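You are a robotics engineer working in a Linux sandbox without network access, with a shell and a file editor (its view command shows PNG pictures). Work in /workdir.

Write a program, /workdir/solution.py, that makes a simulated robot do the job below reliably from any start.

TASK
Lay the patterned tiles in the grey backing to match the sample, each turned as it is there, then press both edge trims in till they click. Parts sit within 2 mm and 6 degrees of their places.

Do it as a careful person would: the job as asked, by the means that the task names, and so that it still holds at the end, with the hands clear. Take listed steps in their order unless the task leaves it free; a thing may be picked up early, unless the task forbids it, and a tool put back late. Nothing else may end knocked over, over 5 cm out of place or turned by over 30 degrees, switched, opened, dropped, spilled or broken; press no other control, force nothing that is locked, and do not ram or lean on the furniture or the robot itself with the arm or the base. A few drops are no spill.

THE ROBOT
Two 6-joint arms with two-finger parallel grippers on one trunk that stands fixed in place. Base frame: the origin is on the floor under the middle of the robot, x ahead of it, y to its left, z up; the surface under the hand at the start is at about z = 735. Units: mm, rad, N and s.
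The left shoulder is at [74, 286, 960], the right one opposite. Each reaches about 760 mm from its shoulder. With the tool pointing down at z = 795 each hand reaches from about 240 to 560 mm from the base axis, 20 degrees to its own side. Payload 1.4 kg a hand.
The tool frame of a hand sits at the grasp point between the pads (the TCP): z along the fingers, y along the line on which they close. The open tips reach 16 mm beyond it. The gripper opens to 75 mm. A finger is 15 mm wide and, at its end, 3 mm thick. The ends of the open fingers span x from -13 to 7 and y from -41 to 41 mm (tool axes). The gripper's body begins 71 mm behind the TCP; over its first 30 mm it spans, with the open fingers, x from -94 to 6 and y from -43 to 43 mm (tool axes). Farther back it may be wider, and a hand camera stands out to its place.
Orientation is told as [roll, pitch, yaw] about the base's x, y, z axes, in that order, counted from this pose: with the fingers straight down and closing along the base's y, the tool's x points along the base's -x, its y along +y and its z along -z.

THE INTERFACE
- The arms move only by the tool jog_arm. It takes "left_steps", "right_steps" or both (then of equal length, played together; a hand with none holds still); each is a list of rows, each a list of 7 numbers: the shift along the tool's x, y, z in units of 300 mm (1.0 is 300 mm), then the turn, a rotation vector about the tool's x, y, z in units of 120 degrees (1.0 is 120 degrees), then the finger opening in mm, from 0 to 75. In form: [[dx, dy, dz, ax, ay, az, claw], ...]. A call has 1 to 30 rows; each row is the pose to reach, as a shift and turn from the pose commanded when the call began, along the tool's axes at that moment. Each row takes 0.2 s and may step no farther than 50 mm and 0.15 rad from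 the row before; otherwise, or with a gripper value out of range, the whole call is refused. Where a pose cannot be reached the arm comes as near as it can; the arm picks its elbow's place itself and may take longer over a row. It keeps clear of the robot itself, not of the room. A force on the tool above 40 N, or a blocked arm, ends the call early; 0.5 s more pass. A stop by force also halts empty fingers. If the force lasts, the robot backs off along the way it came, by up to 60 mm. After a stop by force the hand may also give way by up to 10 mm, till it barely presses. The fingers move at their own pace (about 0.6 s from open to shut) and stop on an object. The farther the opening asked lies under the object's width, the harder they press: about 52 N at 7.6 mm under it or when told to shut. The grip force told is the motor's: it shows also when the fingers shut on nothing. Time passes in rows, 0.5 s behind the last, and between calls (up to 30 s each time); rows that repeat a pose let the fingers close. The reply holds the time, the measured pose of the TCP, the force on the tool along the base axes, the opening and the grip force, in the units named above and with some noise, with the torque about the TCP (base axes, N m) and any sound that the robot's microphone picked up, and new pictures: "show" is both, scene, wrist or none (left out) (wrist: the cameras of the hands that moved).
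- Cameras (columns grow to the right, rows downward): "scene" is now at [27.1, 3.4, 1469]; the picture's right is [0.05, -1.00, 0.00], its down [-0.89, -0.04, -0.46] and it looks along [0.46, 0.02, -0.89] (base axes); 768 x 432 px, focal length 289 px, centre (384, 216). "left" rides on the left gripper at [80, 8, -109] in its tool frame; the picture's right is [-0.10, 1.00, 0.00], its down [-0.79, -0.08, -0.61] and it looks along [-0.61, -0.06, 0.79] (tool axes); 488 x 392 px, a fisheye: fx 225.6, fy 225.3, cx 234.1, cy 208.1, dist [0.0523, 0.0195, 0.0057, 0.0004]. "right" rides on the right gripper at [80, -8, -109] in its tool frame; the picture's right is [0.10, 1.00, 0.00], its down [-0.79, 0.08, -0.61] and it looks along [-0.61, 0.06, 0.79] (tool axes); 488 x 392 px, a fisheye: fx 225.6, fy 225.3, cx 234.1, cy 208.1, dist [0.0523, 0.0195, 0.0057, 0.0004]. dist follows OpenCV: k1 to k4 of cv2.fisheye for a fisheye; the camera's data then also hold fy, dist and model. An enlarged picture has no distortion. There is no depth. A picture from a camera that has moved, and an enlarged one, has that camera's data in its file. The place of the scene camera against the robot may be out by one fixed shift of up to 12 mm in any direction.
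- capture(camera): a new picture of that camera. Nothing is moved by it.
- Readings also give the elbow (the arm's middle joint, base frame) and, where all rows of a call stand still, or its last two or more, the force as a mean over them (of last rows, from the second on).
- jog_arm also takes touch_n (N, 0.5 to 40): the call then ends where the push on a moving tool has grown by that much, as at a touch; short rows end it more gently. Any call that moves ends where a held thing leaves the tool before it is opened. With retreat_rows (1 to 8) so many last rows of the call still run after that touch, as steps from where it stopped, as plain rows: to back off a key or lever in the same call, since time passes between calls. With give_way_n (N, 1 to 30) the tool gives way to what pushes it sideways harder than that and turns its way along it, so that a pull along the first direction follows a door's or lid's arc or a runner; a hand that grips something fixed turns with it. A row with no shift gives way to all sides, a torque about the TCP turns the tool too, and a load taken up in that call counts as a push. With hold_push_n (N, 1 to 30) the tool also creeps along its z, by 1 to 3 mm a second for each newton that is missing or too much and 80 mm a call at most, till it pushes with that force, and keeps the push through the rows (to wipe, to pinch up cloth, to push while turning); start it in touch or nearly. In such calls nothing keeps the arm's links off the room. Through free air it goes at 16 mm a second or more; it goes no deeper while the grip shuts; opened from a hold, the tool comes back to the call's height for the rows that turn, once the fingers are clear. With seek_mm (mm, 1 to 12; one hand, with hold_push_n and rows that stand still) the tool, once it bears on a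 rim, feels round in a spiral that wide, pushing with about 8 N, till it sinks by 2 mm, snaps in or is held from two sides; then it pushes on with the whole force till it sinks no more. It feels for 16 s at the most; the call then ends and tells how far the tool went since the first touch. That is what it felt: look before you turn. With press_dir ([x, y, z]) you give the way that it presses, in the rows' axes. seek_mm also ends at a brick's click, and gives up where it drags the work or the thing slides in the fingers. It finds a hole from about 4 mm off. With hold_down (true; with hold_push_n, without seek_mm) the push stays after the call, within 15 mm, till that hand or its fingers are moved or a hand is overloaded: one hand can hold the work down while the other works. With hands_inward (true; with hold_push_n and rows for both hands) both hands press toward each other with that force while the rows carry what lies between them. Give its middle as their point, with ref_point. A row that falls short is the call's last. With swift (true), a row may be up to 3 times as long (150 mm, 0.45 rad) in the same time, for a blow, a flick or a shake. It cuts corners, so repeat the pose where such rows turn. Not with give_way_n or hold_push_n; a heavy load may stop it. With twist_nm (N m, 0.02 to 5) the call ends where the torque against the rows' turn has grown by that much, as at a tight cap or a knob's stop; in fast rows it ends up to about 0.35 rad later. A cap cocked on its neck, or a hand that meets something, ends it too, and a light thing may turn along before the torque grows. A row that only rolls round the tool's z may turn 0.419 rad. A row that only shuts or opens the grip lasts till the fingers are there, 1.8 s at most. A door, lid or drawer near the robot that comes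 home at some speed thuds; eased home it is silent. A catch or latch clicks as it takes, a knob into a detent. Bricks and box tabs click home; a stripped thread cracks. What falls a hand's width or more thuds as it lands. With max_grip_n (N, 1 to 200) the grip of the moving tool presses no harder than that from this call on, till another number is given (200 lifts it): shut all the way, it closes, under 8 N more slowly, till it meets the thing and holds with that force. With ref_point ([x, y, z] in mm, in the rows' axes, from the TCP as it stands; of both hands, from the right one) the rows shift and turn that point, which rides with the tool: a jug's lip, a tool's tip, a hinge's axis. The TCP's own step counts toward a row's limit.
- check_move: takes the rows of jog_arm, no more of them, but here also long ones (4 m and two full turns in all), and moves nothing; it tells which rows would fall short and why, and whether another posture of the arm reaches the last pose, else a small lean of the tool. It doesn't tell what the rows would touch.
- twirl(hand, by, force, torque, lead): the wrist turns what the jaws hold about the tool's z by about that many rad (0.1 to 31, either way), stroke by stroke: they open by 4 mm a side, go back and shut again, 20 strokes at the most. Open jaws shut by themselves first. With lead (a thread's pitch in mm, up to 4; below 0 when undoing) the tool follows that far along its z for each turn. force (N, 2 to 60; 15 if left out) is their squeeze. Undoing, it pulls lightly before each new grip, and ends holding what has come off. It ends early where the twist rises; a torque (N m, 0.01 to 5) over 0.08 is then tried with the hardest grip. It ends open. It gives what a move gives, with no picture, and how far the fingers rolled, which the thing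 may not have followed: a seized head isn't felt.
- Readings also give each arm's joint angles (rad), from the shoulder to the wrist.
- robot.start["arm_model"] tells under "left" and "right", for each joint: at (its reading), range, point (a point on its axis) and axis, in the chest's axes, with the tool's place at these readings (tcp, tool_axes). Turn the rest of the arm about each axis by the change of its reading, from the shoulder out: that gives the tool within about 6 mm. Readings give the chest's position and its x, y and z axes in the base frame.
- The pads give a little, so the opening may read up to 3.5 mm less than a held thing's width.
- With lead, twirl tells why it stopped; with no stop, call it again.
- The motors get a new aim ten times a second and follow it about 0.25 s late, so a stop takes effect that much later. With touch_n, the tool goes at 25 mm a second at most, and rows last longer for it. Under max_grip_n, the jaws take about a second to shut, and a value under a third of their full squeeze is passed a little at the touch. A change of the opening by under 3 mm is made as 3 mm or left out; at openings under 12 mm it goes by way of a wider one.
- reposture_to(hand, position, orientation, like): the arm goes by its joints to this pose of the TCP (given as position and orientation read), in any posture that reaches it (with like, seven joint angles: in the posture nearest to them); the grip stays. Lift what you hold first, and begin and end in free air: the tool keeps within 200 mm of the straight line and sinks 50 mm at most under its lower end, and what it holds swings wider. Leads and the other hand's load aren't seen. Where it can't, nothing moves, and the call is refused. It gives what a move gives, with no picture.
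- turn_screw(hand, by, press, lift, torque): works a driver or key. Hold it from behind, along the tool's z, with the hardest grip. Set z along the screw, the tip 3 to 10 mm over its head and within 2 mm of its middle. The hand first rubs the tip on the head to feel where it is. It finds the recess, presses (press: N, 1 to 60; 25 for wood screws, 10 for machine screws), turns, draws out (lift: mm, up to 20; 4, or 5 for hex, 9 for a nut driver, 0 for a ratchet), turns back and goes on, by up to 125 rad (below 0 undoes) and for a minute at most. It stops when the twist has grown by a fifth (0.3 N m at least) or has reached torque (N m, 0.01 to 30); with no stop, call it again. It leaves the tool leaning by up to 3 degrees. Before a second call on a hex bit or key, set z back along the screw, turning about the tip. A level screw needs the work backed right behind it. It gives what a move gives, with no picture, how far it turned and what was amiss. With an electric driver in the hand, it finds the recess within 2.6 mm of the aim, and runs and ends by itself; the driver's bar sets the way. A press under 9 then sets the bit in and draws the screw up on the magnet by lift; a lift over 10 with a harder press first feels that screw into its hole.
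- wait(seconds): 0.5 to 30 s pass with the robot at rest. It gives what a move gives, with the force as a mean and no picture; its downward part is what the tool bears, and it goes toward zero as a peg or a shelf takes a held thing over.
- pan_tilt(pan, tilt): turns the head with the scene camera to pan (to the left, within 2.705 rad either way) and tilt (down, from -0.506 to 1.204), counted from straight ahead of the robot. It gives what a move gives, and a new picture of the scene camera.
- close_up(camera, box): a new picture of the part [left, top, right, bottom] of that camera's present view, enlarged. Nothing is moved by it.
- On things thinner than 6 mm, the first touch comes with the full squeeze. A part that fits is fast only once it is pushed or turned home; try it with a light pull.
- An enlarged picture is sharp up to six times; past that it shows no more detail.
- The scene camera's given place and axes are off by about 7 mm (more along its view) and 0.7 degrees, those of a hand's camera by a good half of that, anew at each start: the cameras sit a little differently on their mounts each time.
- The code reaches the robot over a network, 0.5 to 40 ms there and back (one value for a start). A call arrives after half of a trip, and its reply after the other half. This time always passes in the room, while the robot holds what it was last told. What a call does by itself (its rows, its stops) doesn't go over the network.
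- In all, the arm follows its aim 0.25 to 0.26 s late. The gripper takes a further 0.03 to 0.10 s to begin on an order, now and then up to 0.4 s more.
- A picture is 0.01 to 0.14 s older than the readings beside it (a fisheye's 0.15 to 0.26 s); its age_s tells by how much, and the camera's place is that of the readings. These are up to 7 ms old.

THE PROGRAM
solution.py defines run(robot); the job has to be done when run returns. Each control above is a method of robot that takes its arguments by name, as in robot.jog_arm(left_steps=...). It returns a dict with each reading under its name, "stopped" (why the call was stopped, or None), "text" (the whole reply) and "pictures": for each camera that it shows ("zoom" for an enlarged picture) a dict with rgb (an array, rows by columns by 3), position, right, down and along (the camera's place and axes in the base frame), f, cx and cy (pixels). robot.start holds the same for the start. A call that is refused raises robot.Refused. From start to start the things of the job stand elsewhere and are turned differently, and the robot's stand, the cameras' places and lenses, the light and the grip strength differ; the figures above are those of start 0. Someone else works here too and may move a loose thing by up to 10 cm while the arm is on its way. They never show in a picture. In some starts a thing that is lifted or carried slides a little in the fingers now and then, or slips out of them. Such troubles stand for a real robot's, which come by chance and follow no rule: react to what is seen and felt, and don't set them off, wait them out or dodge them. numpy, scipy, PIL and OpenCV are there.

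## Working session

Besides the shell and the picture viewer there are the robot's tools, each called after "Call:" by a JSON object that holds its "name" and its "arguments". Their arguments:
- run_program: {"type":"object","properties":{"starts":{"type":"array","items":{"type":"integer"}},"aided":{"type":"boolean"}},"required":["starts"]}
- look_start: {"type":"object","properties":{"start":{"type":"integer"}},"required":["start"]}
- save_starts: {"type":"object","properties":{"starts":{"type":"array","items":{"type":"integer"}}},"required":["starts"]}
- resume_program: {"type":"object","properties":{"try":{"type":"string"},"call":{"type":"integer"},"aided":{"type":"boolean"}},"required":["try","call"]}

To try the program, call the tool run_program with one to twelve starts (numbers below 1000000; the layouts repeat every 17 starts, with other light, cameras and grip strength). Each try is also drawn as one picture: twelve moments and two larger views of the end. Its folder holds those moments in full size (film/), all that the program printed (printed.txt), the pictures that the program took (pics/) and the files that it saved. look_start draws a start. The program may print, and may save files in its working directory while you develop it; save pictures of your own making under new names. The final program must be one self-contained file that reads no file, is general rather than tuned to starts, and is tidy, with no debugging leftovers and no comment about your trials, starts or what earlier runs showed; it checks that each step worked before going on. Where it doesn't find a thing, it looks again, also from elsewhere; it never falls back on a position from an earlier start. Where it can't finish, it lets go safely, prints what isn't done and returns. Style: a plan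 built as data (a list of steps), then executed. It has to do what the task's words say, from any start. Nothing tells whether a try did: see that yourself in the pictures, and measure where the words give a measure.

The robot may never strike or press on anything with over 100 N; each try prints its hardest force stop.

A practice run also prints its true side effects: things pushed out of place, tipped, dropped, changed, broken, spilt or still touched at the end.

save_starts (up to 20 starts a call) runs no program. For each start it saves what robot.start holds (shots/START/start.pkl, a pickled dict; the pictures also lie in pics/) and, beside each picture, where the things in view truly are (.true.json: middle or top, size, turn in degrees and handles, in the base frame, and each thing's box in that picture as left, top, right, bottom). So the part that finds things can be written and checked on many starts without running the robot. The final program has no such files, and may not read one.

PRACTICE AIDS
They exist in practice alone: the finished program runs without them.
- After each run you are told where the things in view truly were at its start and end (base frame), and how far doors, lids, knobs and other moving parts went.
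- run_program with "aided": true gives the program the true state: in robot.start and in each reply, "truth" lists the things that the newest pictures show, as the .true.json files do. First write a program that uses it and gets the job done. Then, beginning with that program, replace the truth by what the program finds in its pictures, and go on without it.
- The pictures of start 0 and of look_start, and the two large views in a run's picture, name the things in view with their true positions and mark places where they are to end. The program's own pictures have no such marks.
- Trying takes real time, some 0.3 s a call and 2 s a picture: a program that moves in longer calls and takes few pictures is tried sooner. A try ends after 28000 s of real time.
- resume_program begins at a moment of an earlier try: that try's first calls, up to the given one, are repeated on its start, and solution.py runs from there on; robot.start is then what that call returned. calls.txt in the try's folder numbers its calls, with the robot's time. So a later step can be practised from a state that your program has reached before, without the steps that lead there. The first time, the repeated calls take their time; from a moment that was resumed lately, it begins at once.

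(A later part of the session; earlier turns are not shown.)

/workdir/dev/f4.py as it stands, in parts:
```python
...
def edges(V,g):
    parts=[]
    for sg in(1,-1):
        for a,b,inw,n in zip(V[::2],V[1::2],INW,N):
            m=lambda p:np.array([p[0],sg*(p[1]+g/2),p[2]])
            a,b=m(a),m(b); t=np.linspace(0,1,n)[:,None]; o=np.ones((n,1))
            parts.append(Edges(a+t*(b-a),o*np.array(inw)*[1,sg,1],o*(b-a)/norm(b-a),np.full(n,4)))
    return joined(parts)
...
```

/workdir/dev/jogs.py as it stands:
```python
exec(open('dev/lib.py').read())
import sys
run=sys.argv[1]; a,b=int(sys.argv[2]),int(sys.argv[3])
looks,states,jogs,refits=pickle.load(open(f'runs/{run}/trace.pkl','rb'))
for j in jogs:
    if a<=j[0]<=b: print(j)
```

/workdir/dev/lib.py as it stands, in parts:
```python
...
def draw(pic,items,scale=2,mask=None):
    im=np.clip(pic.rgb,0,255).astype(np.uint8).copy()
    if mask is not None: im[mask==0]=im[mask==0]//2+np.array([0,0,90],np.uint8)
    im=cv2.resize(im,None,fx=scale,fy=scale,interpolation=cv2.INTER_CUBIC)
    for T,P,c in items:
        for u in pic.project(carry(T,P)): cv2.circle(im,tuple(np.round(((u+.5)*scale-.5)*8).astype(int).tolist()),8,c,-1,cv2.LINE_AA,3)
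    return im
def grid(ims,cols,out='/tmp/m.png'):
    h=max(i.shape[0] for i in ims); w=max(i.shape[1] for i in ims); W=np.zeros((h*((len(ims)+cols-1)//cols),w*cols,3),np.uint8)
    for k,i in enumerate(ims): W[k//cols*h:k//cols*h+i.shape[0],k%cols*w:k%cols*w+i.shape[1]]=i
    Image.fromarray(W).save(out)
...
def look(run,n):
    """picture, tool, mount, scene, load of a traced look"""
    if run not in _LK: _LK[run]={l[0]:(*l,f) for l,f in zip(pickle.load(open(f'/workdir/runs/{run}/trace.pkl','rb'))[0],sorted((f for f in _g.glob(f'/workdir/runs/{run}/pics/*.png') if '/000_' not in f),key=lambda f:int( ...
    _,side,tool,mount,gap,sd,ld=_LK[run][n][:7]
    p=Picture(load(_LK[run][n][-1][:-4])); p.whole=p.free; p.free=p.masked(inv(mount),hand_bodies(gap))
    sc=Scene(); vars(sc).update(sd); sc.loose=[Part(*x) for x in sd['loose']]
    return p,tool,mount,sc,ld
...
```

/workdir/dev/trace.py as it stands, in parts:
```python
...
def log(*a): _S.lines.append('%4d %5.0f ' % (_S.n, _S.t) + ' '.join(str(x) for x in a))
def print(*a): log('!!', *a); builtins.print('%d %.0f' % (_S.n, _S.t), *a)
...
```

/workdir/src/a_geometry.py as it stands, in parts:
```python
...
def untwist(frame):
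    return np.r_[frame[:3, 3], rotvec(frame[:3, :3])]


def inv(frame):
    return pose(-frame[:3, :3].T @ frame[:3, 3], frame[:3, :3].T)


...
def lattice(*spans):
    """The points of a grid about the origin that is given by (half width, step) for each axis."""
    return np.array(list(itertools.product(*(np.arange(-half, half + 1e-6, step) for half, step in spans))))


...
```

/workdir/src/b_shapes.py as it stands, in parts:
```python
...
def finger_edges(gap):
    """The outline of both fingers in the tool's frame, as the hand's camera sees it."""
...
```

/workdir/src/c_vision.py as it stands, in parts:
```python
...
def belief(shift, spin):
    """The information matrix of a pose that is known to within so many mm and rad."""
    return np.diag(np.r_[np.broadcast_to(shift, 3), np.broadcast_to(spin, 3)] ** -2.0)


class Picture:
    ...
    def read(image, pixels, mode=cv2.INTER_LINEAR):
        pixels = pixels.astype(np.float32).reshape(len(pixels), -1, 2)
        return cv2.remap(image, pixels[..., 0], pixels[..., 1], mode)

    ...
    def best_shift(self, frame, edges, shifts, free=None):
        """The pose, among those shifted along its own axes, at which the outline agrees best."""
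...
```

```bash
cd /workdir && sed -n '/STEP press the near/,$p' runs/017_start31/log.txt | cut -c1-190 | grep -v "kit 0.9\|kit 1.0"
```

```text
 330   441 STEP press the near trim into its slot
 330   441  take trim [176.  -0.   3.] right head -179 lean [ -3.  -28.7] off 59
 334   452     trim 1.00 [ 1.2  0.6 -0.   0.  -0.  -1.1]
 336   455     trim 0.96 [-0.1 -0.2  0.   0.   0.  -0.1]
 338   457   close
 340   461   held gap 9.8 F [-0.8  0.6 -1.2]
 341   461   held trim 0.87 [  0.1  58.3  -6.2 -30.1  -0. ]
 350   474    jog right F [-2.1 -2.7  8.6] gap 9.8 []
 352   475   levelled [  0.1  58.3  -6.  -29.9   0.2]
 355   478   held trim 0.42 [  1.4  58.9  -6.  -29.9   0.2]
 358   480       tongue [ -2.1 131.8   4.2] held 8.9 far [-3.8 22.6] F [0.2 0.2 0.1] L [-1.1 -0.6 -2.4]
 360   481       tongue [ -2.2 131.4  -0.2] held 4.9 far [-2.5 20.2] F [0.5 0.8 0.5] L [-0.4 -1.6 -1.9]
 362   482       tongue [ -1.1 132.   -3.2] held 2.0 far [-2.1 17.4] F [0.6 1.1 1.1] L [-2.2 -1.9 -3.5]
 364   484       tongue [ -1.  132.9  -4.1] held 0.5 far [-0.2 14.3] F [ 0.3 -1.4  0.8] L [-4.3 -2.  -3.8]
 366   485       tongue [ -1.  132.9  -4. ] held 0.6 far [-0.2 14.3] F [-0.2 -0.5  0.2] L [-6.1 -1.4 -3.5]
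 368   486       tongue [ -1.  132.9  -4.1] held 0.5 far [-0.1 14.3] F [ 1.3  0.7 -1.5] L [-8.2 -0.8 -3.1]
 370   487       tongue [ -1.  132.9  -4.1] held 0.6 far [ 0.  14.6] F [ 1.7  0.  -1. ] L [-10.2  -0.   -2.5]
 372   490       tongue [ -1.6 132.9  -4.2] held -0.8 far [-3.   9.2] F [-0.1 -0.8  0. ] L [-10.9  -4.8  -4.5]
 374   491       tongue [ -1.7 133.5  -3.9] held -1.0 far [-3.1  7.6] F [ 0.8 -0.3 -0.8] L [-11.   -8.2  -5.6]
 376   494       tongue [ -2.3 134.2  -5.9] held -4.8 far [-2.2 -1.4] F [-0.5 -2.9  2.8] L [-12.3  -8.4  -7.9]
 376   494 !! press the near trim into its slot: the trim did not go into its slot
 376   494  recover
 386   506    jog right F [-0.8 -2.9  6.8] gap 9.8 []
 388   507   levelled [  1.4  58.9  -6.  -30.    0.3]
 391   510   held trim 0.65 [  0.1  58.4  -6.1 -30.    0.3]
 395   513       tongue [ -1.6 131.1   3.4] held 8.1 far [-3.3 22.1] F [ 0.2  0.7 -0.2] L [-0.4  0.6  2.8]
 397   514       tongue [ -1.8 131.2   1.9] held 6.9 far [-2.1 21.5] F [-0.1  0.6  0.4] L [-0.1 -1.8 -3.9]
 399   516       tongue [ -2.7 133.2  -2.9] held 1.9 far [-2.5 15.9] F [-0.2  0.7  0.7] L [-0.1 -0.9 -2.5]
 401   517       tongue [ -2.3 132.9  -4.6] held 0.2 far [-2.1 14.3] F [-0.2 -1.5 -0.3] L [-1.1  0.5 -2.6]
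 403   519       tongue [ -2.7 135.8  -5.7] held -2.9 far [-3.1  5.5] F [-1.6 -1.6  0.2] L [-0.8 -1.5 -2.1]
 405   522       tongue [ -2.8 131.1  -6.3] held -4.9 far [-3.7 -0.9] F [-1.1 -0.3  0.6] L [-1.3 -5.7 -5.3]
 407   523       tongue [ -2.5 130.9  -6. ] held -4.8 far [-3.7 -1.3] F [-0.9 -0.1  1.1] L [-3.1 -9.3 -8.6]
 409   525       tongue [ -2.5 130.9  -6.1] held -4.9 far [-3.9 -1.5] F [-0.2 -1.8  2.3] L [ -3.2 -13.2 -11.5]
 409   525 !! press the near trim into its slot: the trim did not go into its slot
 409   525  recover
 424   541   levelled [  0.1  58.4  -6.  -30.1   0.2]
 427   544   held trim 0.48 [  0.1  58.4  -6.  -30.1   0.2]
 430   546       tongue [ -1.1 131.7   4.7] held 9.1 far [-1.9 22.2] F [ 1.  -0.7  0.1] L [-1.1 -0.6 -2.4]
 432   547       tongue [ -1.6 132.6   0.4] held 5.3 far [-2.5 19.8] F [ 0.5 -0.2  1.2] L [-1.2 -0.5 -1.6]
 434   548       tongue [ -2.5 132.3  -3.7] held 1.4 far [-1.3 16.5] F [ 0.1 -0.7  1.2] L [-2.1 -0.9 -2.5]
 436   551       tongue [ -2.7 135.4  -5.2] held -2.3 far [-3.6  6. ] F [-1.1 -0.5 -0.4] L [-2.2 -1.7 -1.5]
 438   554       tongue [ -2.9 131.4  -5.4] held -4.3 far [-3.4 -0.9] F [ 0.  -1.2 -0.1] L [-3.  -5.4 -5. ]
 440   556       tongue [ -2.7 131.2  -5.6] held -4.5 far [-3.3 -1. ] F [ 1.1 -0.2  1.4] L [-3.5 -9.4 -8.9]
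 442   557       tongue [ -2.6 131.2  -6.5] held -5.2 far [-3.3 -1.4] F [-0.7 -2.   3. ] L [ -5.1 -12.8 -12. ]
 442   557 !! press the near trim into its slot: the trim did not go into its slot
 442   557  recover
 452   569    jog right F [-0.8 -5.   9.7] gap 9.8 []
 454   570   levelled [  0.1  58.4  -6.  -30.    0.4]
 457   574   held trim 0.49 [  1.4  58.3  -6.  -30.    0.4]
 462   577       tongue [ -2.5 130.9   3. ] held 7.8 far [-3.8 21.7] F [ 0.6  0.9 -0.8] L [1.8 1.4 3.9]
 464   578       tongue [ -1.9 130.9  -0.2] held 4.8 far [-2.7 19.5] F [-0.3  0.3  1.1] L [ 0.5 -2.2 -1.7]
 466   580       tongue [ -1.1 130.4  -3.4] held 1.9 far [-0.3 17.4] F [ 0.7  0.7 -0.2] L [-1.9 -3.8 -2.8]
 468   581       tongue [ -0.9 131.   -4. ] held 1.2 far [ 0.3 16.3] F [ 0.4 -0.7 -0.3] L [-5.  -4.2 -2.8]
 470   582       tongue [ -1.  131.1  -3.9] held 1.2 far [-0.4 16.2] F [ 2.   0.9 -0.7] L [-6.6 -4.7 -1.8]
 472   583       tongue [ -1.  131.5  -3.8] held 1.2 far [-2.5 15.6] F [ 2.   0.8 -0.9] L [-7.7 -5.3 -1.7]
 474   584       tongue [ -1.1 131.8  -3.4] held 1.6 far [-1.4 16.2] F [ 1.5  0.1 -1.1] L [-9.2 -6.1 -2.9]
 476   587       tongue [ -1.6 133.7  -4.1] held -1.0 far [-2.9  8.1] F [-0.4 -0.3 -0.1] L [-11.5  -8.6  -6. ]
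 478   590       tongue [ -2.1 135.7  -5.8] held -5.4 far [-1.8 -4. ] F [-0.8 -1.6  2.1] L [-11.3  -9.3  -6.7]
 479   591    jog right F [-1.3 -2.9  6.8] gap 9.8 []
 480   592    jog right F [-1.8 -4.7 10.2] gap 9.8 []
 481   594    jog right F [-3.7 -8.4 15.9] gap 9.8 []
 482   595    jog right F [-4.1 -9.6 19. ] gap 9.8 []
 483   596    jog right F [ -4.5 -11.5  23.5] gap 9.8 []
 484   597    jog right F [ -7.2 -14.3  28.5] gap 9.8 []
 485   599   pushed; clicks 0
 486   599       tongue [ -1.6 135.4  -6.9] held -6.0 far [-2.3 -3.6] F [ 0.  -2.3  4.4] L [-0.1  0.3 -1.7]
 487   600       TRUTH yellow patterned tile [289.  72. 769.] 90.0 0
 487   600   let go
 488   602 STEP make the near trim click
 489   607   reach press the trim right [-64.    0.   15.5   0. ] lean 0
 503   620    jog right F [ 0.6 -1.2  7. ] gap 0.0 []
 504   622    jog right F [ 0.9  0.  11. ] gap 0.0 []
 505   623    jog right F [ 0.2 -3.4 13.7] gap 0.0 []
 506   624    jog right F [-0.1 -3.7 17.2] gap 0.0 []
 507   625    jog right F [-0.6 -4.1 17.7] gap 0.0 ["right hand out of reach, approached as far as the arm can: row 2 (row 2: the arm would meet the robot's body; short by 9.0 mm and 0.0 rad
 507   625 !! make the near trim click: the right arm stopped: out of reach
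 507   625  recover
 508   626    jog right F [ 0.1 -3.5 19.4] gap 0.0 []
 509   628    jog right F [ 0.7 -3.8 18. ] gap 0.0 []
 510   630    jog right F [-1.5 -4.2  6.3] gap 0.0 []
 512   632   reach press the trim right [-64.    0.   15.5   0. ] lean 10
 524   643    jog right F [ 0.7 -0.1  7.4] gap 0.0 []
 525   645    jog right F [ 0.4 -0.1 11.2] gap 0.0 []
 526   646    jog right F [-0.3 -0.2 12.9] gap 0.0 ["right hand out of reach, approached as far as the arm can: row 2 (row 2: the arm would meet the robot's body; short by 4.0 mm and 0.0 rad
 526   646 !! make the near trim click: the right arm stopped: out of reach
 526   646  recover
 527   646    jog right F [ 0.6  0.3 12.2] gap 0.0 []
 528   648    jog right F [ 0.8 -0.3 11.6] gap 0.0 []
 531   656   reach press the trim right [-64.    0.   15.5   0. ] lean 10
 539   663    jog right F [0.8 0.4 7.6] gap 0.0 []
 540   665    jog right F [ 0.6  0.1 12.3] gap 0.0 []
 541   666    jog right F [-0.2 -1.1 14.2] gap 0.0 []
 542   667    jog right F [-1.2 -2.7 18.2] gap 0.0 []
 543   669    jog right F [-2.9 -5.6 21.9] gap 0.0 []
 543   669       TRUTH aluminium edge trim [251. 126. 769.] -90.0 0
 544   670    jog right F [-3.1 -6.9 25.4] gap 0.0 ['heard: snap']
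 545   673   pushed; clicks 1
 546   674 STEP press the far trim into its slot
 546   674  take trim [131.  87.   3.] left head 0 lean [-0.  0.] off 44
 551   688     trim 0.62 NO
 553   690     trim 0.46 NO
 555   692     trim 0.69 NO
 555   692 !! press the far trim into its slot: the trim is not where it was
 555   692  recover
 561   702   scan left [134.  86. 137.] missing {} loose 1
 561   702  take trim [130.  -1.   3.] left head 0 lean [-0.   9.9] off 38
 563   707     trim 1.00 [-0.3  0.7  0.3 -0.  -0.   0.1]
 565   710     trim 0.99 [-0.3 -0.5  0.   0.   0.  -0. ]
 567   712   close
 569   716   held gap 10.1 F [-0.2 -0.6 -1. ]
 570   716   held trim 0.83 [  0.6  37.5  -7.3 -10.    0. ]
 582   730    jog left F [-2.6  1.   7.7] gap 9.8 []
 584   731   levelled [ 0.5 37.5 -6.7 -9.7 -0.4]
 587   734   held trim 0.88 [ 0.4 37.8 -6.7 -9.7 -0.4]
 590   736       tongue [ -2.2 132.    5.5] held 11.7 far [-3.2 23.2] F [ 0.2  0.  -0.1] L [-0.1  0.2 -1.7]
 592   737       tongue [ -2.  131.7   1. ] held 7.9 far [-3.4 20.7] F [-0.6 -0.7 -0.5] L [-0.2  0.9 -1.3]
 594   738       tongue [ -2.7 132.2  -3. ] held 3.8 far [-2.6 16.3] F [ 0.2  0.2 -0.3] L [-0.6  1.6 -1.2]
 596   739       tongue [ -2.5 132.6  -4.4] held 2.5 far [-3.7 15.3] F [-0.7  0.3  1. ] L [-1.   1.3 -1.3]
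 598   742       tongue [ -2.8 134.7  -6. ] held -2.1 far [-3.8  5.1] F [-0.8  0.  -0.2] L [-1.   2.5 -0.6]
 599   745       TRUTH aluminium edge trim [379. 126. 771.] -90.0 1
 600   745       tongue [ -2.8 134.7  -5.4] held -5.0 far [-3.4 -4.3] F [-2.   0.4  0.4] L [-1.3  2.7 -3.9]
 602   747    jog left F [-0.9  0.4 10. ] gap 9.8 []
 603   748    jog left F [-2.5  0.1 14.9] gap 9.8 []
 604   750    jog left F [-2.3  1.4 17.3] gap 9.8 []
 605   751    jog left F [-3.7  1.2 21.9] gap 9.8 ['heard: snap']
 606   752   pushed; clicks 1
 607   754   let go
 608   756 STEP make the far trim click
 608   756 STEP check the finished panel
 611   762       miss [ 0.1 -0.2  0.1  0.  -0.1  0. ] xy 0.26
 611   762       miss [ 0.5 -0.5  0.1 -0.   0.1  0. ] xy 0.53
 611   762       miss [ 0.3 -0.1  0.1 -0.   0.  -0.1] xy 0.31
 611   762       miss [-0.1  0.1  0.1 -0.   0.  -0.1] xy 0.20
 611   762       miss [ 0.5 -0.7  0.   0.  -0.   0.1] xy 0.76
 611   762       miss [-0.5  0.2  0.1 -0.1  0.  -0.1] xy 0.55
 611   762       miss [ 0.2  0.2  0.   0.  -0.   0.1] xy 0.25
 611   762       miss [-0.4  0.6  0.1  0.  -0.1 -0.2] xy 0.64
 611   762       miss [-0.2  0.1  0.1  0.  -0.1 -0.1] xy 0.20
 613   766       miss [ 0.   0.   0.   0.  -0.  -0.9] xy 0.44
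 613   766 STEP take the hands away
 614   770 !! The tiles are laid and both trims have clicked home.
```

View /workdir/runs/017_start39/film.png

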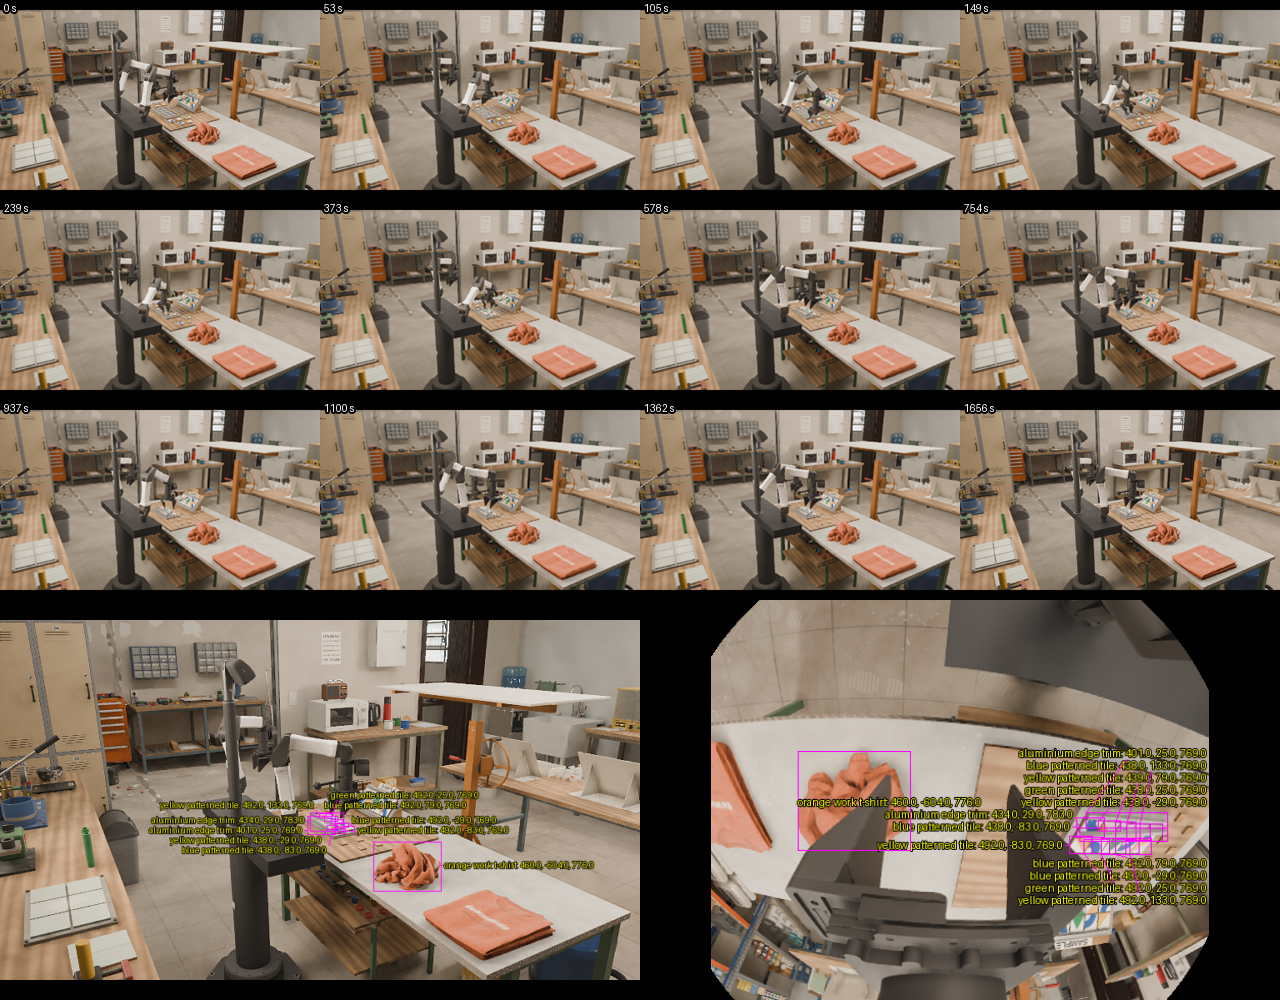

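```bash
cd /workdir && grep -H "TRUTH" runs/01[47]_start*/log.txt | grep -v "769\.\]\|77[01]\.\] -\?90.0 [01]\|sample\|board" | cut -c1-150; sed -n '/^ 399 /,/^ 409 /p' runs/017_start31/log.txt | cut -c1-170; python3 dev/jogs.py 017_start31 398 409; cat > /tmp/q.py <<'E'
exec(open('/workdir/dev/lib.py').read())
ims=[]
for n in (3,5,7):
    p,tool,mount,sc,ld=look('017_start34',n); edges=finger_edges(75); facing=mount[:3,:3].T
    start=p.best_shift(inv(mount), edges, lattice((10, 1), (10, 1), (17.5, 2.5)) @ facing, p.whole)
    fit=p.fit(start, edges, (2, 1, 0.6), belief(5, 0.006), p.whole)
    print(fit.support,fit.count,untwist(mount@fit.frame)/U,(untwist(mount@start)/U)[:3]@facing.T)
    ims.append(draw(p,[(fit.frame,edges.points,(255,0,0)),(inv(mount),edges.points,(0,255,0))],1))
grid(ims[:2],2)
E
python3 /tmp/q.py
```

```text
runs/014_start17/log.txt: 154   222       TRUTH blue patterned tile [441. -29. 771.] 0.0 0
runs/014_start17/log.txt: 445   551       TRUTH aluminium edge trim [593. -33. 758.] -92.0 13
runs/014_start19/log.txt: 481   636       TRUTH aluminium edge trim [543.  75. 762.] -94.0 2
runs/014_start19/log.txt: 745   920       TRUTH aluminium edge trim [287.  -1. 763.] -90.0 3
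runs/014_start19/log.txt: 754   932       TRUTH aluminium edge trim [290.  -3. 761.] -90.0 3
runs/014_start19/log.txt: 767   947       TRUTH aluminium edge trim [288.  -3. 759.] -90.0 2
runs/014_start20/log.txt: 186   228       TRUTH blue patterned tile [492.  72. 771.] 0.0 0
runs/014_start20/log.txt: 270   321       TRUTH green patterned tile [334. 124. 756.] -90.0 1
runs/014_start20/log.txt: 271   322       TRUTH green patterned tile [334. 124. 751.] -90.0 0
runs/014_start20/log.txt: 302   362       TRUTH green patterned tile [491. 126. 773.] -91.0 2
runs/014_start20/log.txt: 488   587       TRUTH aluminium edge trim [663.  99. 758.] -89.0 21
runs/014_start21/log.txt: 372   439       TRUTH yellow patterned tile [389.  82. 771.] 177.0 5
runs/014_start21/log.txt: 505   579       TRUTH yellow patterned tile [286. 165. 752.] 180.0 0
runs/014_start22/log.txt:  32    86       TRUTH red handwheel [ 475. -230.  405.] -90.0 0
runs/014_start22/log.txt: 137   191       TRUTH yellow patterned tile [494. -84. 773.] -89.0 2
runs/014_start22/log.txt: 181   243       TRUTH yellow patterned tile [494. -82. 771.] -89.0 5
runs/014_start22/log.txt: 362   446       TRUTH green patterned tile [491.  29. 771.] -88.0 5
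runs/014_start23/log.txt: 135   179       TRUTH yellow patterned tile [439.  73. 771.] 89.0 5
runs/014_start23/log.txt: 251   309       TRUTH blue patterned tile [492.  70. 771.] 0.0 5
runs/014_start23/log.txt: 313   380       TRUTH green patterned tile [ 568. -100.  759.] 180.0 0
runs/014_start23/log.txt: 350   425       TRUTH green patterned tile [337. -15. 758.] 90.0 0
runs/014_start23/log.txt: 351   427       TRUTH green patterned tile [337. -15. 751.] 90.0 0
runs/014_start24/log.txt: 212   241       TRUTH yellow patterned tile [ 445. -136.  773.] -89.0 0
runs/014_start24/log.txt: 234   264       TRUTH yellow patterned tile [ 444. -133.  771.] -91.0 5
runs/014_start24/log.txt: 576   659       TRUTH yellow patterned tile [521. 200. 759.] 93.0 0
runs/014_start25/log.txt:  67   117       TRUTH blue patterned tile [337. -85. 774.] 180.0 1
runs/014_start25/log.txt:  68   118       TRUTH blue patterned tile [338. -85. 771.] 179.0 5
runs/014_start26/log.txt:  31    77       TRUTH red handwheel [ 375. -210.  405.] -90.0 0
runs/014_start26/log.txt:  43    91       TRUTH blue strainer cap [395. -58. 412.] -90.0 0
runs/014_start28/log.txt: 165   225       TRUTH green patterned tile [ 472. -200.  759.] -180.0 0
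runs/017_start33/log.txt: 227   301       TRUTH yellow patterned tile [314. 272. 771.] -134.0 12
runs/017_start36/log.txt:  47    92       TRUTH blue patterned tile [387.  16. 771.] 180.0 0
runs/017_start37/log.txt: 217   290       TRUTH green patterned tile [334. 122. 752.] -90.0 1
runs/017_start37/log.txt: 218   291       TRUTH green patterned tile [334. 126. 752.] -90.0 1
runs/017_start39/log.txt:  31    73       TRUTH red handwheel [ 475. -310.  405.] -90.0 0
runs/017_start39/log.txt:  53   105       TRUTH blue strainer cap [ 495. -158.  412.] -90.0 0
runs/017_start39/log.txt:  53   105       TRUTH red handwheel [ 475. -230.  405.] -90.0 0
runs/017_start39/log.txt:  56   109       TRUTH brass angle valve [ 558. -227.  427.] -165.0 0
runs/017_start39/log.txt:  68   126       TRUTH pressure gauge [495. -30. 425.] -90.0 0
runs/017_start39/log.txt: 109   167       TRUTH red handwheel [ 555. -315.  405.] -90.0 0
runs/017_start39/log.txt: 203   260       TRUTH blue patterned tile [ 443. -289.  760.] -176.0 0
runs/017_start39/log.txt: 206   271       TRUTH brass water manifold [620.  25. 447.] -90.0 0
runs/017_start39/log.txt: 226   296       TRUTH blue adaptor [550. 265. 419.] -90.0 0
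runs/017_start39/log.txt: 269   353       TRUTH green patterned tile [492.  25. 771.] -89.0 1
runs/017_start40/log.txt: 233   308       TRUTH green patterned tile [336. 125. 753.] -90.0 1
runs/017_start40/log.txt: 361   469       TRUTH yellow patterned tile [481. 350. 759.] -89.0 0
runs/017_start40/log.txt: 387   504       TRUTH yellow patterned tile [491. 233. 771.] 0.0 1
 399   516     kit 0.93 n413 [ 0.4 -0.1 -0.1  0.   0.1  0. ] 
 399   516       tongue [ -2.7 133.2  -2.9] held 1.9 far [-2.5 15.9] F [-0.2  0.7  0.7] L [-0.1 -0.9 -2.5]
 401   517     kit 0.94 n416 [-1.3  0.6 -0.1 -0.1 -0.   0.1] 
 401   517       tongue [ -2.3 132.9  -4.6] held 0.2 far [-2.1 14.3] F [-0.2 -1.5 -0.3] L [-1.1  0.5 -2.6]
 403   519     kit 0.95 n409 [ 1.  -0.8 -0.4 -0.   0.1 -0.2] 
 403   519       tongue [ -2.7 135.8  -5.7] held -2.9 far [-3.1  5.5] F [-1.6 -1.6  0.2] L [-0.8 -1.5 -2.1]
 405   522     kit 0.96 n390 [-0.2 -0.  -0.1 -0.2 -0.1  0.1] 
 405   522       tongue [ -2.8 131.1  -6.3] held -4.9 far [-3.7 -0.9] F [-1.1 -0.3  0.6] L [-1.3 -5.7 -5.3]
 407   523     kit 0.94 n379 [-0.3  0.1 -0.2 -0.  -0.2  0.1] 
 407   523       tongue [ -2.5 130.9  -6. ] held -4.8 far [-3.7 -1.3] F [-0.9 -0.1  1.1] L [-3.1 -9.3 -8.6]
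 409   525     kit 0.95 n380 [-0.3 -0.4 -0.3 -0.1 -0.2 -0.1] 
(398, 'right', 3, [253.2, 48.8, 788.8], array([-0.2,  0.7,  0.7]), 9.8)
(400, 'right', 2, [252.4, 49.6, 787.2], array([-0.2, -1.5, -0.3]), 9.8)
(402, 'right', 10, [254.7, 47.0, 785.0], array([-1.6, -1.6,  0.2]), 9.8)
(404, 'right', 11, [257.3, 52.5, 784.1], array([-1.1, -0.3,  0.6]), 9.8)
(406, 'right', 4, [257.3, 52.8, 783.9], array([-0.9, -0.1,  1.1]), 9.8)
(408, 'right', 4, [256.9, 52.5, 783.4], array([-0.2, -1.8,  2.3]), 9.8)
0.5833333333333334 35 [-3.95 -3.59  3.23 -0.16 -0.09  0.14] [-3.  2.  5.]
0.65 39 [-4.37 -3.85  3.78 -0.16 -0.06  0.09] [-3.  2.  5.]
0.6333333333333333 38 [-3.94 -3.55  3.04 -0.21 -0.03  0.19] [-3.  2.  5.]
```

View /tmp/m.png

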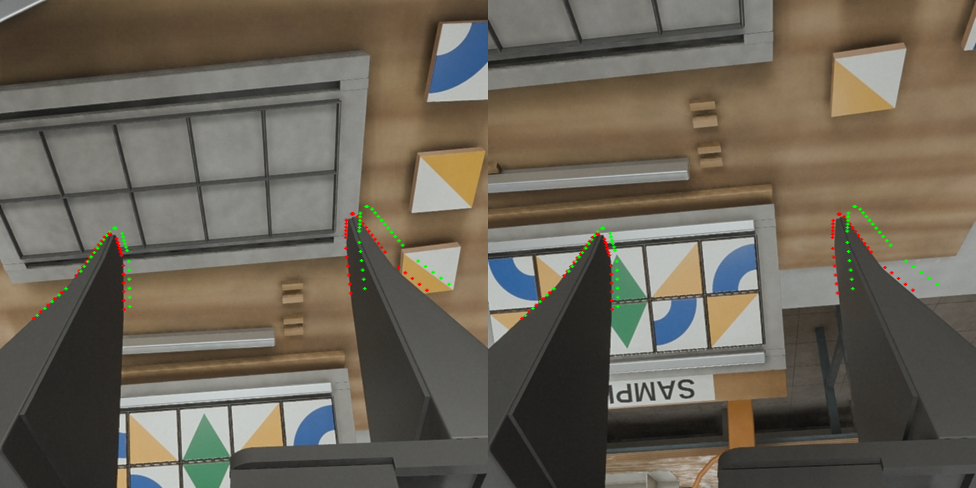

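```bash
cd /workdir && cat > /tmp/q.py <<'E'
exec(open('/workdir/dev/lib.py').read())
import re
ims=[]
for run in sorted(_g.glob('runs/01[47]_start*')):
  run=run[5:]
  L=[l.split() for l in open(f'runs/{run}/log.txt') if ' fingers ' in l and '!!' not in l]
  for l in L[:3]:
    n=int(l[0]); p,tool,mount,sc,ld=look(run,n); edges=finger_edges(75); facing=mount[:3,:3].T
    start=p.best_shift(inv(mount), edges, lattice((10, 1), (10, 1), (17.5, 2.5)) @ facing, p.whole)
    o=[]
    for reaches,prior in (((2,1,.6),belief(5,.006)),((3,2,1,.6),belief(8,.006)),((3,2,1,.6),belief(8,.02))):
        fit=p.fit(start, edges, reaches, prior, p.whole)
        o.append('%.2f %s'%(fit.support,np.array2string(untwist(inv(fit.frame@mount))/U if 0 else untwist(mount@fit.frame)/U,precision=1,formatter={'float':'{:5.1f}'.format})))
    print(run[-2:],l[3][0],l[4][0],' '.join(o))
    if run=='017_start34': ims.append(draw(p,[(fit.frame,edges.points,(255,0,0))],3)[500:1100,50:1400])
grid(ims[:2],1)
E
python3 /tmp/q.py
```

```text
17 l T 1.00 [ -0.9  -0.6  -1.7   0.0   0.0   0.0] 1.00 [ -0.9  -0.6  -1.7   0.0   0.0   0.0] 1.00 [ -0.9  -0.6  -1.7   0.1   0.0   0.0]
17 r T 0.98 [ -4.2  -1.6  -5.1   0.3   0.1   0.0] 0.98 [ -4.2  -1.6  -5.1   0.3   0.1   0.0] 0.98 [ -4.1  -1.5  -5.1   0.5   0.3   0.3]
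18 l T 0.98 [  1.5  -4.6  -5.2   0.1   0.1  -0.0] 0.98 [  1.5  -4.6  -5.2   0.1   0.1  -0.0] 0.98 [  1.5  -4.5  -5.2   0.2   0.2   0.0]
18 r T 1.00 [  5.2  -0.9  -2.7   0.1   0.1   0.1] 1.00 [  5.2  -0.9  -2.7   0.1   0.1   0.1] 1.00 [  5.3  -0.8  -2.7   0.2   0.2   0.2]
19 l T 0.95 [ -0.9  -2.1  -3.1   0.1   0.2  -0.2] 0.95 [ -0.9  -2.1  -3.1   0.1   0.2  -0.2] 0.98 [ -0.9  -2.0  -3.1   0.3   0.6  -0.1]
19 r T 0.97 [  1.7   0.3   0.5  -0.4   0.0   0.3] 0.97 [  1.7   0.3   0.5  -0.4   0.0   0.3] 0.97 [  1.7   0.3   0.5  -0.5   0.1   0.3]
20 l T 0.97 [ -0.7   2.9  -2.8   0.0   0.1  -0.1] 0.97 [ -0.7   2.9  -2.8   0.0   0.1  -0.1] 0.95 [ -0.7   2.9  -2.8  -0.0   0.1  -0.2]
20 r T 0.97 [  1.2  -2.5  -2.2   0.0   0.3   0.0] 0.97 [  1.2  -2.5  -2.2   0.0   0.3   0.0] 0.97 [  1.2  -2.5  -2.2  -0.0   0.5   0.0]
21 l T 0.97 [ -1.1   7.0  -3.0   0.0  -0.0  -0.1] 0.95 [ -1.1   7.0  -3.0   0.0  -0.0  -0.1] 0.97 [ -1.1   7.0  -3.0   0.0  -0.1  -0.1]
21 r T 0.97 [ -7.0   2.2   2.9   0.3  -0.0  -0.2] 0.97 [ -7.0   2.2   2.9   0.3  -0.0  -0.2] 0.97 [ -7.0   2.2   3.0   0.2   0.0  -0.3]
22 l T 0.98 [  0.1  -2.4  -6.8   0.2   0.1  -0.1] 0.98 [  0.1  -2.4  -6.8   0.2   0.1  -0.1] 0.98 [  0.1  -2.4  -6.8   0.3   0.3  -0.1]
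22 r T 0.95 [ -0.9   1.0  -2.1  -0.2  -0.1  -0.0] 0.95 [ -0.9   1.0  -2.1  -0.2  -0.1   0.0] 0.97 [ -0.9   0.9  -2.1  -0.4  -0.2  -0.2]
23 l T 0.95 [ -2.2   2.4  -7.5   0.1   0.1  -0.1] 0.95 [ -2.2   2.4  -7.5   0.1   0.1  -0.1] 0.95 [ -2.2   2.4  -7.5   0.1   0.2  -0.1]
23 r T 0.95 [ -4.6   3.2   1.1   0.1  -0.1   0.1] 0.95 [ -4.6   3.2   1.1   0.1  -0.0   0.1] 0.95 [ -4.5   3.3   1.0   0.3  -0.2   0.4]
24 l T 0.95 [ -8.2  -3.1   4.3   0.3   0.1  -0.4] 0.90 [ -8.2  -3.1   4.3   0.3   0.1  -0.4] 0.93 [ -8.1  -3.1   4.2   0.2   0.0  -0.6]
24 r T 0.95 [ -2.6   1.6   3.3  -0.1   0.2  -0.0] 0.95 [ -2.6   1.6   3.3  -0.1   0.2  -0.0] 0.95 [ -2.6   1.6   3.3  -0.1   0.3  -0.1]
25 l T 0.87 [ -3.4  -5.3   0.4  -0.1   0.2   0.0] 0.87 [ -3.4  -5.3   0.4  -0.1   0.2   0.0] 0.87 [ -3.3  -5.3   0.4  -0.1   0.4  -0.0]
25 r T 0.90 [ -5.0   1.8  -0.4  -0.1   0.0  -0.1] 0.90 [ -5.0   1.8  -0.4  -0.1   0.0  -0.1] 0.90 [ -5.0   1.7  -0.4  -0.2   0.1  -0.2]
26 l T 1.00 [  0.3  -2.7  -1.6   0.1   0.0  -0.0] 1.00 [  0.3  -2.7  -1.6   0.1   0.0  -0.0] 1.00 [  0.3  -2.7  -1.6   0.1   0.1  -0.0]
26 r T 1.00 [ -1.0  -5.9  -5.8   0.1   0.2   0.1] 1.00 [ -1.0  -5.9  -5.8   0.1   0.2   0.1] 1.00 [ -1.0  -5.8  -5.8   0.2   0.3   0.2]
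27 l T 0.93 [ -0.7   1.6  -3.4   0.2   0.2  -0.2] 0.93 [ -0.7   1.6  -3.4   0.2   0.2  -0.2] 0.93 [ -0.7   1.7  -3.4   0.4   0.5  -0.1]
27 r T 0.88 [ -2.1   0.5  -0.4   0.3   0.1  -0.1] 0.88 [ -2.1   0.5  -0.4   0.3   0.1  -0.1] 0.88 [ -2.1   0.5  -0.4   0.3   0.2  -0.1]
28 l T 1.00 [ -3.5  -0.8   2.0   0.1   0.1  -0.2] 1.00 [ -3.5  -0.8   2.0   0.1   0.1  -0.2] 1.00 [ -3.4  -0.9   2.0  -0.0   0.2  -0.4]
28 r T 1.00 [ -5.9   0.9   2.8  -0.0  -0.0   0.0] 1.00 [ -5.9   0.9   2.8  -0.0  -0.0   0.0] 1.00 [ -5.9   0.9   2.8  -0.1  -0.0   0.0]
29 l T 0.98 [ -0.1   3.5  -2.2   0.0  -0.1  -0.1] 0.98 [ -0.1   3.5  -2.2   0.0  -0.1  -0.1] 0.98 [ -0.1   3.5  -2.2  -0.0  -0.1  -0.2]
29 r T 1.00 [  0.2  -3.3  -2.0   0.1   0.2  -0.1] 1.00 [  0.2  -3.3  -2.0   0.1   0.2  -0.1] 1.00 [  0.2  -3.3  -2.0  -0.0   0.3  -0.2]
30 l T 0.90 [ -0.0  -2.3  -1.1  -0.2   0.0   0.1] 0.90 [ -0.0  -2.3  -1.1  -0.2   0.0   0.1] 0.90 [ -0.0  -2.3  -1.2  -0.3   0.1  -0.0]
30 r T 0.95 [  0.4  -3.0  -3.5  -0.1   0.1   0.2] 0.95 [  0.4  -3.0  -3.5  -0.1   0.1   0.2] 0.95 [  0.4  -3.0  -3.5  -0.1   0.1   0.3]
31 l T 0.97 [ -0.1   1.9  -2.8   0.1   0.1  -0.2] 0.97 [ -0.1   1.9  -2.8   0.1   0.1  -0.2] 0.95 [ -0.1   1.9  -2.8   0.1   0.2  -0.2]
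31 r T 0.98 [ -1.1   2.9  -0.3   0.3   0.1  -0.0] 0.98 [ -1.1   2.9  -0.3   0.3   0.2  -0.0] 0.97 [ -1.0   3.0  -0.4   0.5   0.3   0.1]
32 l T 0.97 [  1.9  -0.2  -8.0  -0.1   0.3   0.1] 0.95 [  1.9  -0.2  -8.0  -0.1   0.3   0.1] 0.97 [  1.9  -0.2  -8.0  -0.2   0.6   0.0]
32 r T 1.00 [  5.9  -5.8  -6.9   0.0   0.3  -0.1] 1.00 [  5.9  -5.8  -6.9   0.0   0.3  -0.1] 1.00 [  5.9  -5.8  -6.9   0.0   0.4  -0.1]
33 l T 0.98 [ -3.3  -5.1  -3.5  -0.2   0.2   0.2] 0.98 [ -3.3  -5.1  -3.5  -0.2   0.2   0.2] 0.98 [ -3.3  -5.2  -3.5  -0.3   0.4   0.2]
33 r T 0.98 [  6.0  -3.1  -9.0   0.2   0.1   0.1] 0.98 [  6.0  -3.1  -9.0   0.2   0.1   0.1] 0.98 [  6.0  -3.1  -9.0   0.3   0.1   0.3]
34 l F 0.58 [ -3.9  -3.6   3.2  -0.2  -0.1   0.1] 0.63 [ -4.4  -3.9   4.1  -0.1  -0.1   0.1] 0.97 [ -4.2  -3.6   2.5  -0.7   0.3   0.6]
34 l F 0.65 [ -4.4  -3.9   3.8  -0.2  -0.1   0.1] 0.65 [ -4.4  -3.9   3.9  -0.1  -0.1   0.1] 0.98 [ -4.2  -3.6   2.4  -0.7   0.3   0.6]
34 l F 0.63 [ -3.9  -3.5   3.0  -0.2  -0.0   0.2] 0.65 [ -4.5  -3.9   4.2  -0.1  -0.1   0.1] 0.97 [ -4.2  -3.6   2.5  -0.7   0.4   0.6]
35 l T 1.00 [  0.5  -1.8  -0.5  -0.0  -0.0  -0.1] 1.00 [  0.5  -1.8  -0.5  -0.0  -0.0  -0.1] 1.00 [  0.5  -1.8  -0.5  -0.1  -0.0  -0.2]
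35 r T 1.00 [ -3.0  -1.1   2.5  -0.1   0.1   0.2] 1.00 [ -3.0  -1.1   2.5  -0.1   0.1   0.2] 1.00 [ -2.9  -1.0   2.6   0.0   0.2   0.4]
36 l T 0.97 [ -5.5  -1.2   1.1   0.2   0.1  -0.0] 0.97 [ -5.5  -1.2   1.1   0.2   0.1  -0.0] 0.97 [ -5.6  -1.2   1.1   0.4   0.2   0.1]
36 r T 0.98 [  3.2  -2.7  -5.9  -0.0   0.2   0.1] 0.98 [  3.2  -2.7  -5.9  -0.0   0.1   0.1] 0.98 [  3.2  -2.6  -6.0   0.0   0.2   0.2]
37 l T 0.95 [ -1.7  -1.3   0.2   0.0   0.2   0.0] 0.95 [ -1.7  -1.3   0.2   0.0   0.2   0.0] 0.97 [ -1.7  -1.2   0.2   0.2   0.5   0.2]
37 r T 0.98 [  0.6  -2.3  -5.2   0.0   0.0  -0.1] 0.98 [  0.6  -2.3  -5.2   0.0   0.0  -0.1] 0.98 [  0.6  -2.3  -5.2  -0.0   0.1  -0.2]
38 l T 0.98 [  5.3  -2.2  -4.5   0.1   0.2  -0.1] 0.98 [  5.3  -2.2  -4.5   0.1   0.2  -0.1] 0.98 [  5.3  -2.2  -4.5   0.2   0.3  -0.1]
38 r T 0.95 [ -2.2  -0.4  -3.6  -0.0   0.1  -0.1] 0.95 [ -2.2  -0.4  -3.6  -0.0   0.1  -0.1] 0.95 [ -2.2  -0.4  -3.6  -0.1   0.2  -0.2]
39 l T 1.00 [  5.0  -2.9  -7.2   0.4   0.1  -0.4] 1.00 [  5.0  -2.9  -7.2   0.4   0.1  -0.4] 1.00 [  5.0  -2.9  -7.2   0.4   0.2  -0.5]
39 r T 0.97 [  3.6   0.2  -2.6   0.3   0.1  -0.3] 0.97 [  3.6   0.2  -2.6   0.3   0.1  -0.3] 0.97 [  3.6   0.1  -2.5   0.2   0.2  -0.4]
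40 l T 0.98 [ -0.3   3.7  -1.2  -0.4  -0.0   0.1] 0.98 [ -0.3   3.7  -1.2  -0.4  -0.0   0.1] 0.98 [ -0.3   3.5  -1.3  -0.8  -0.2  -0.1]
40 r T 1.00 [ -1.5  -3.4  -2.0  -0.2   0.0   0.3] 1.00 [ -1.5  -3.4  -2.0  -0.2   0.0   0.3] 0.98 [ -1.5  -3.3  -2.0  -0.1   0.0   0.4]
```

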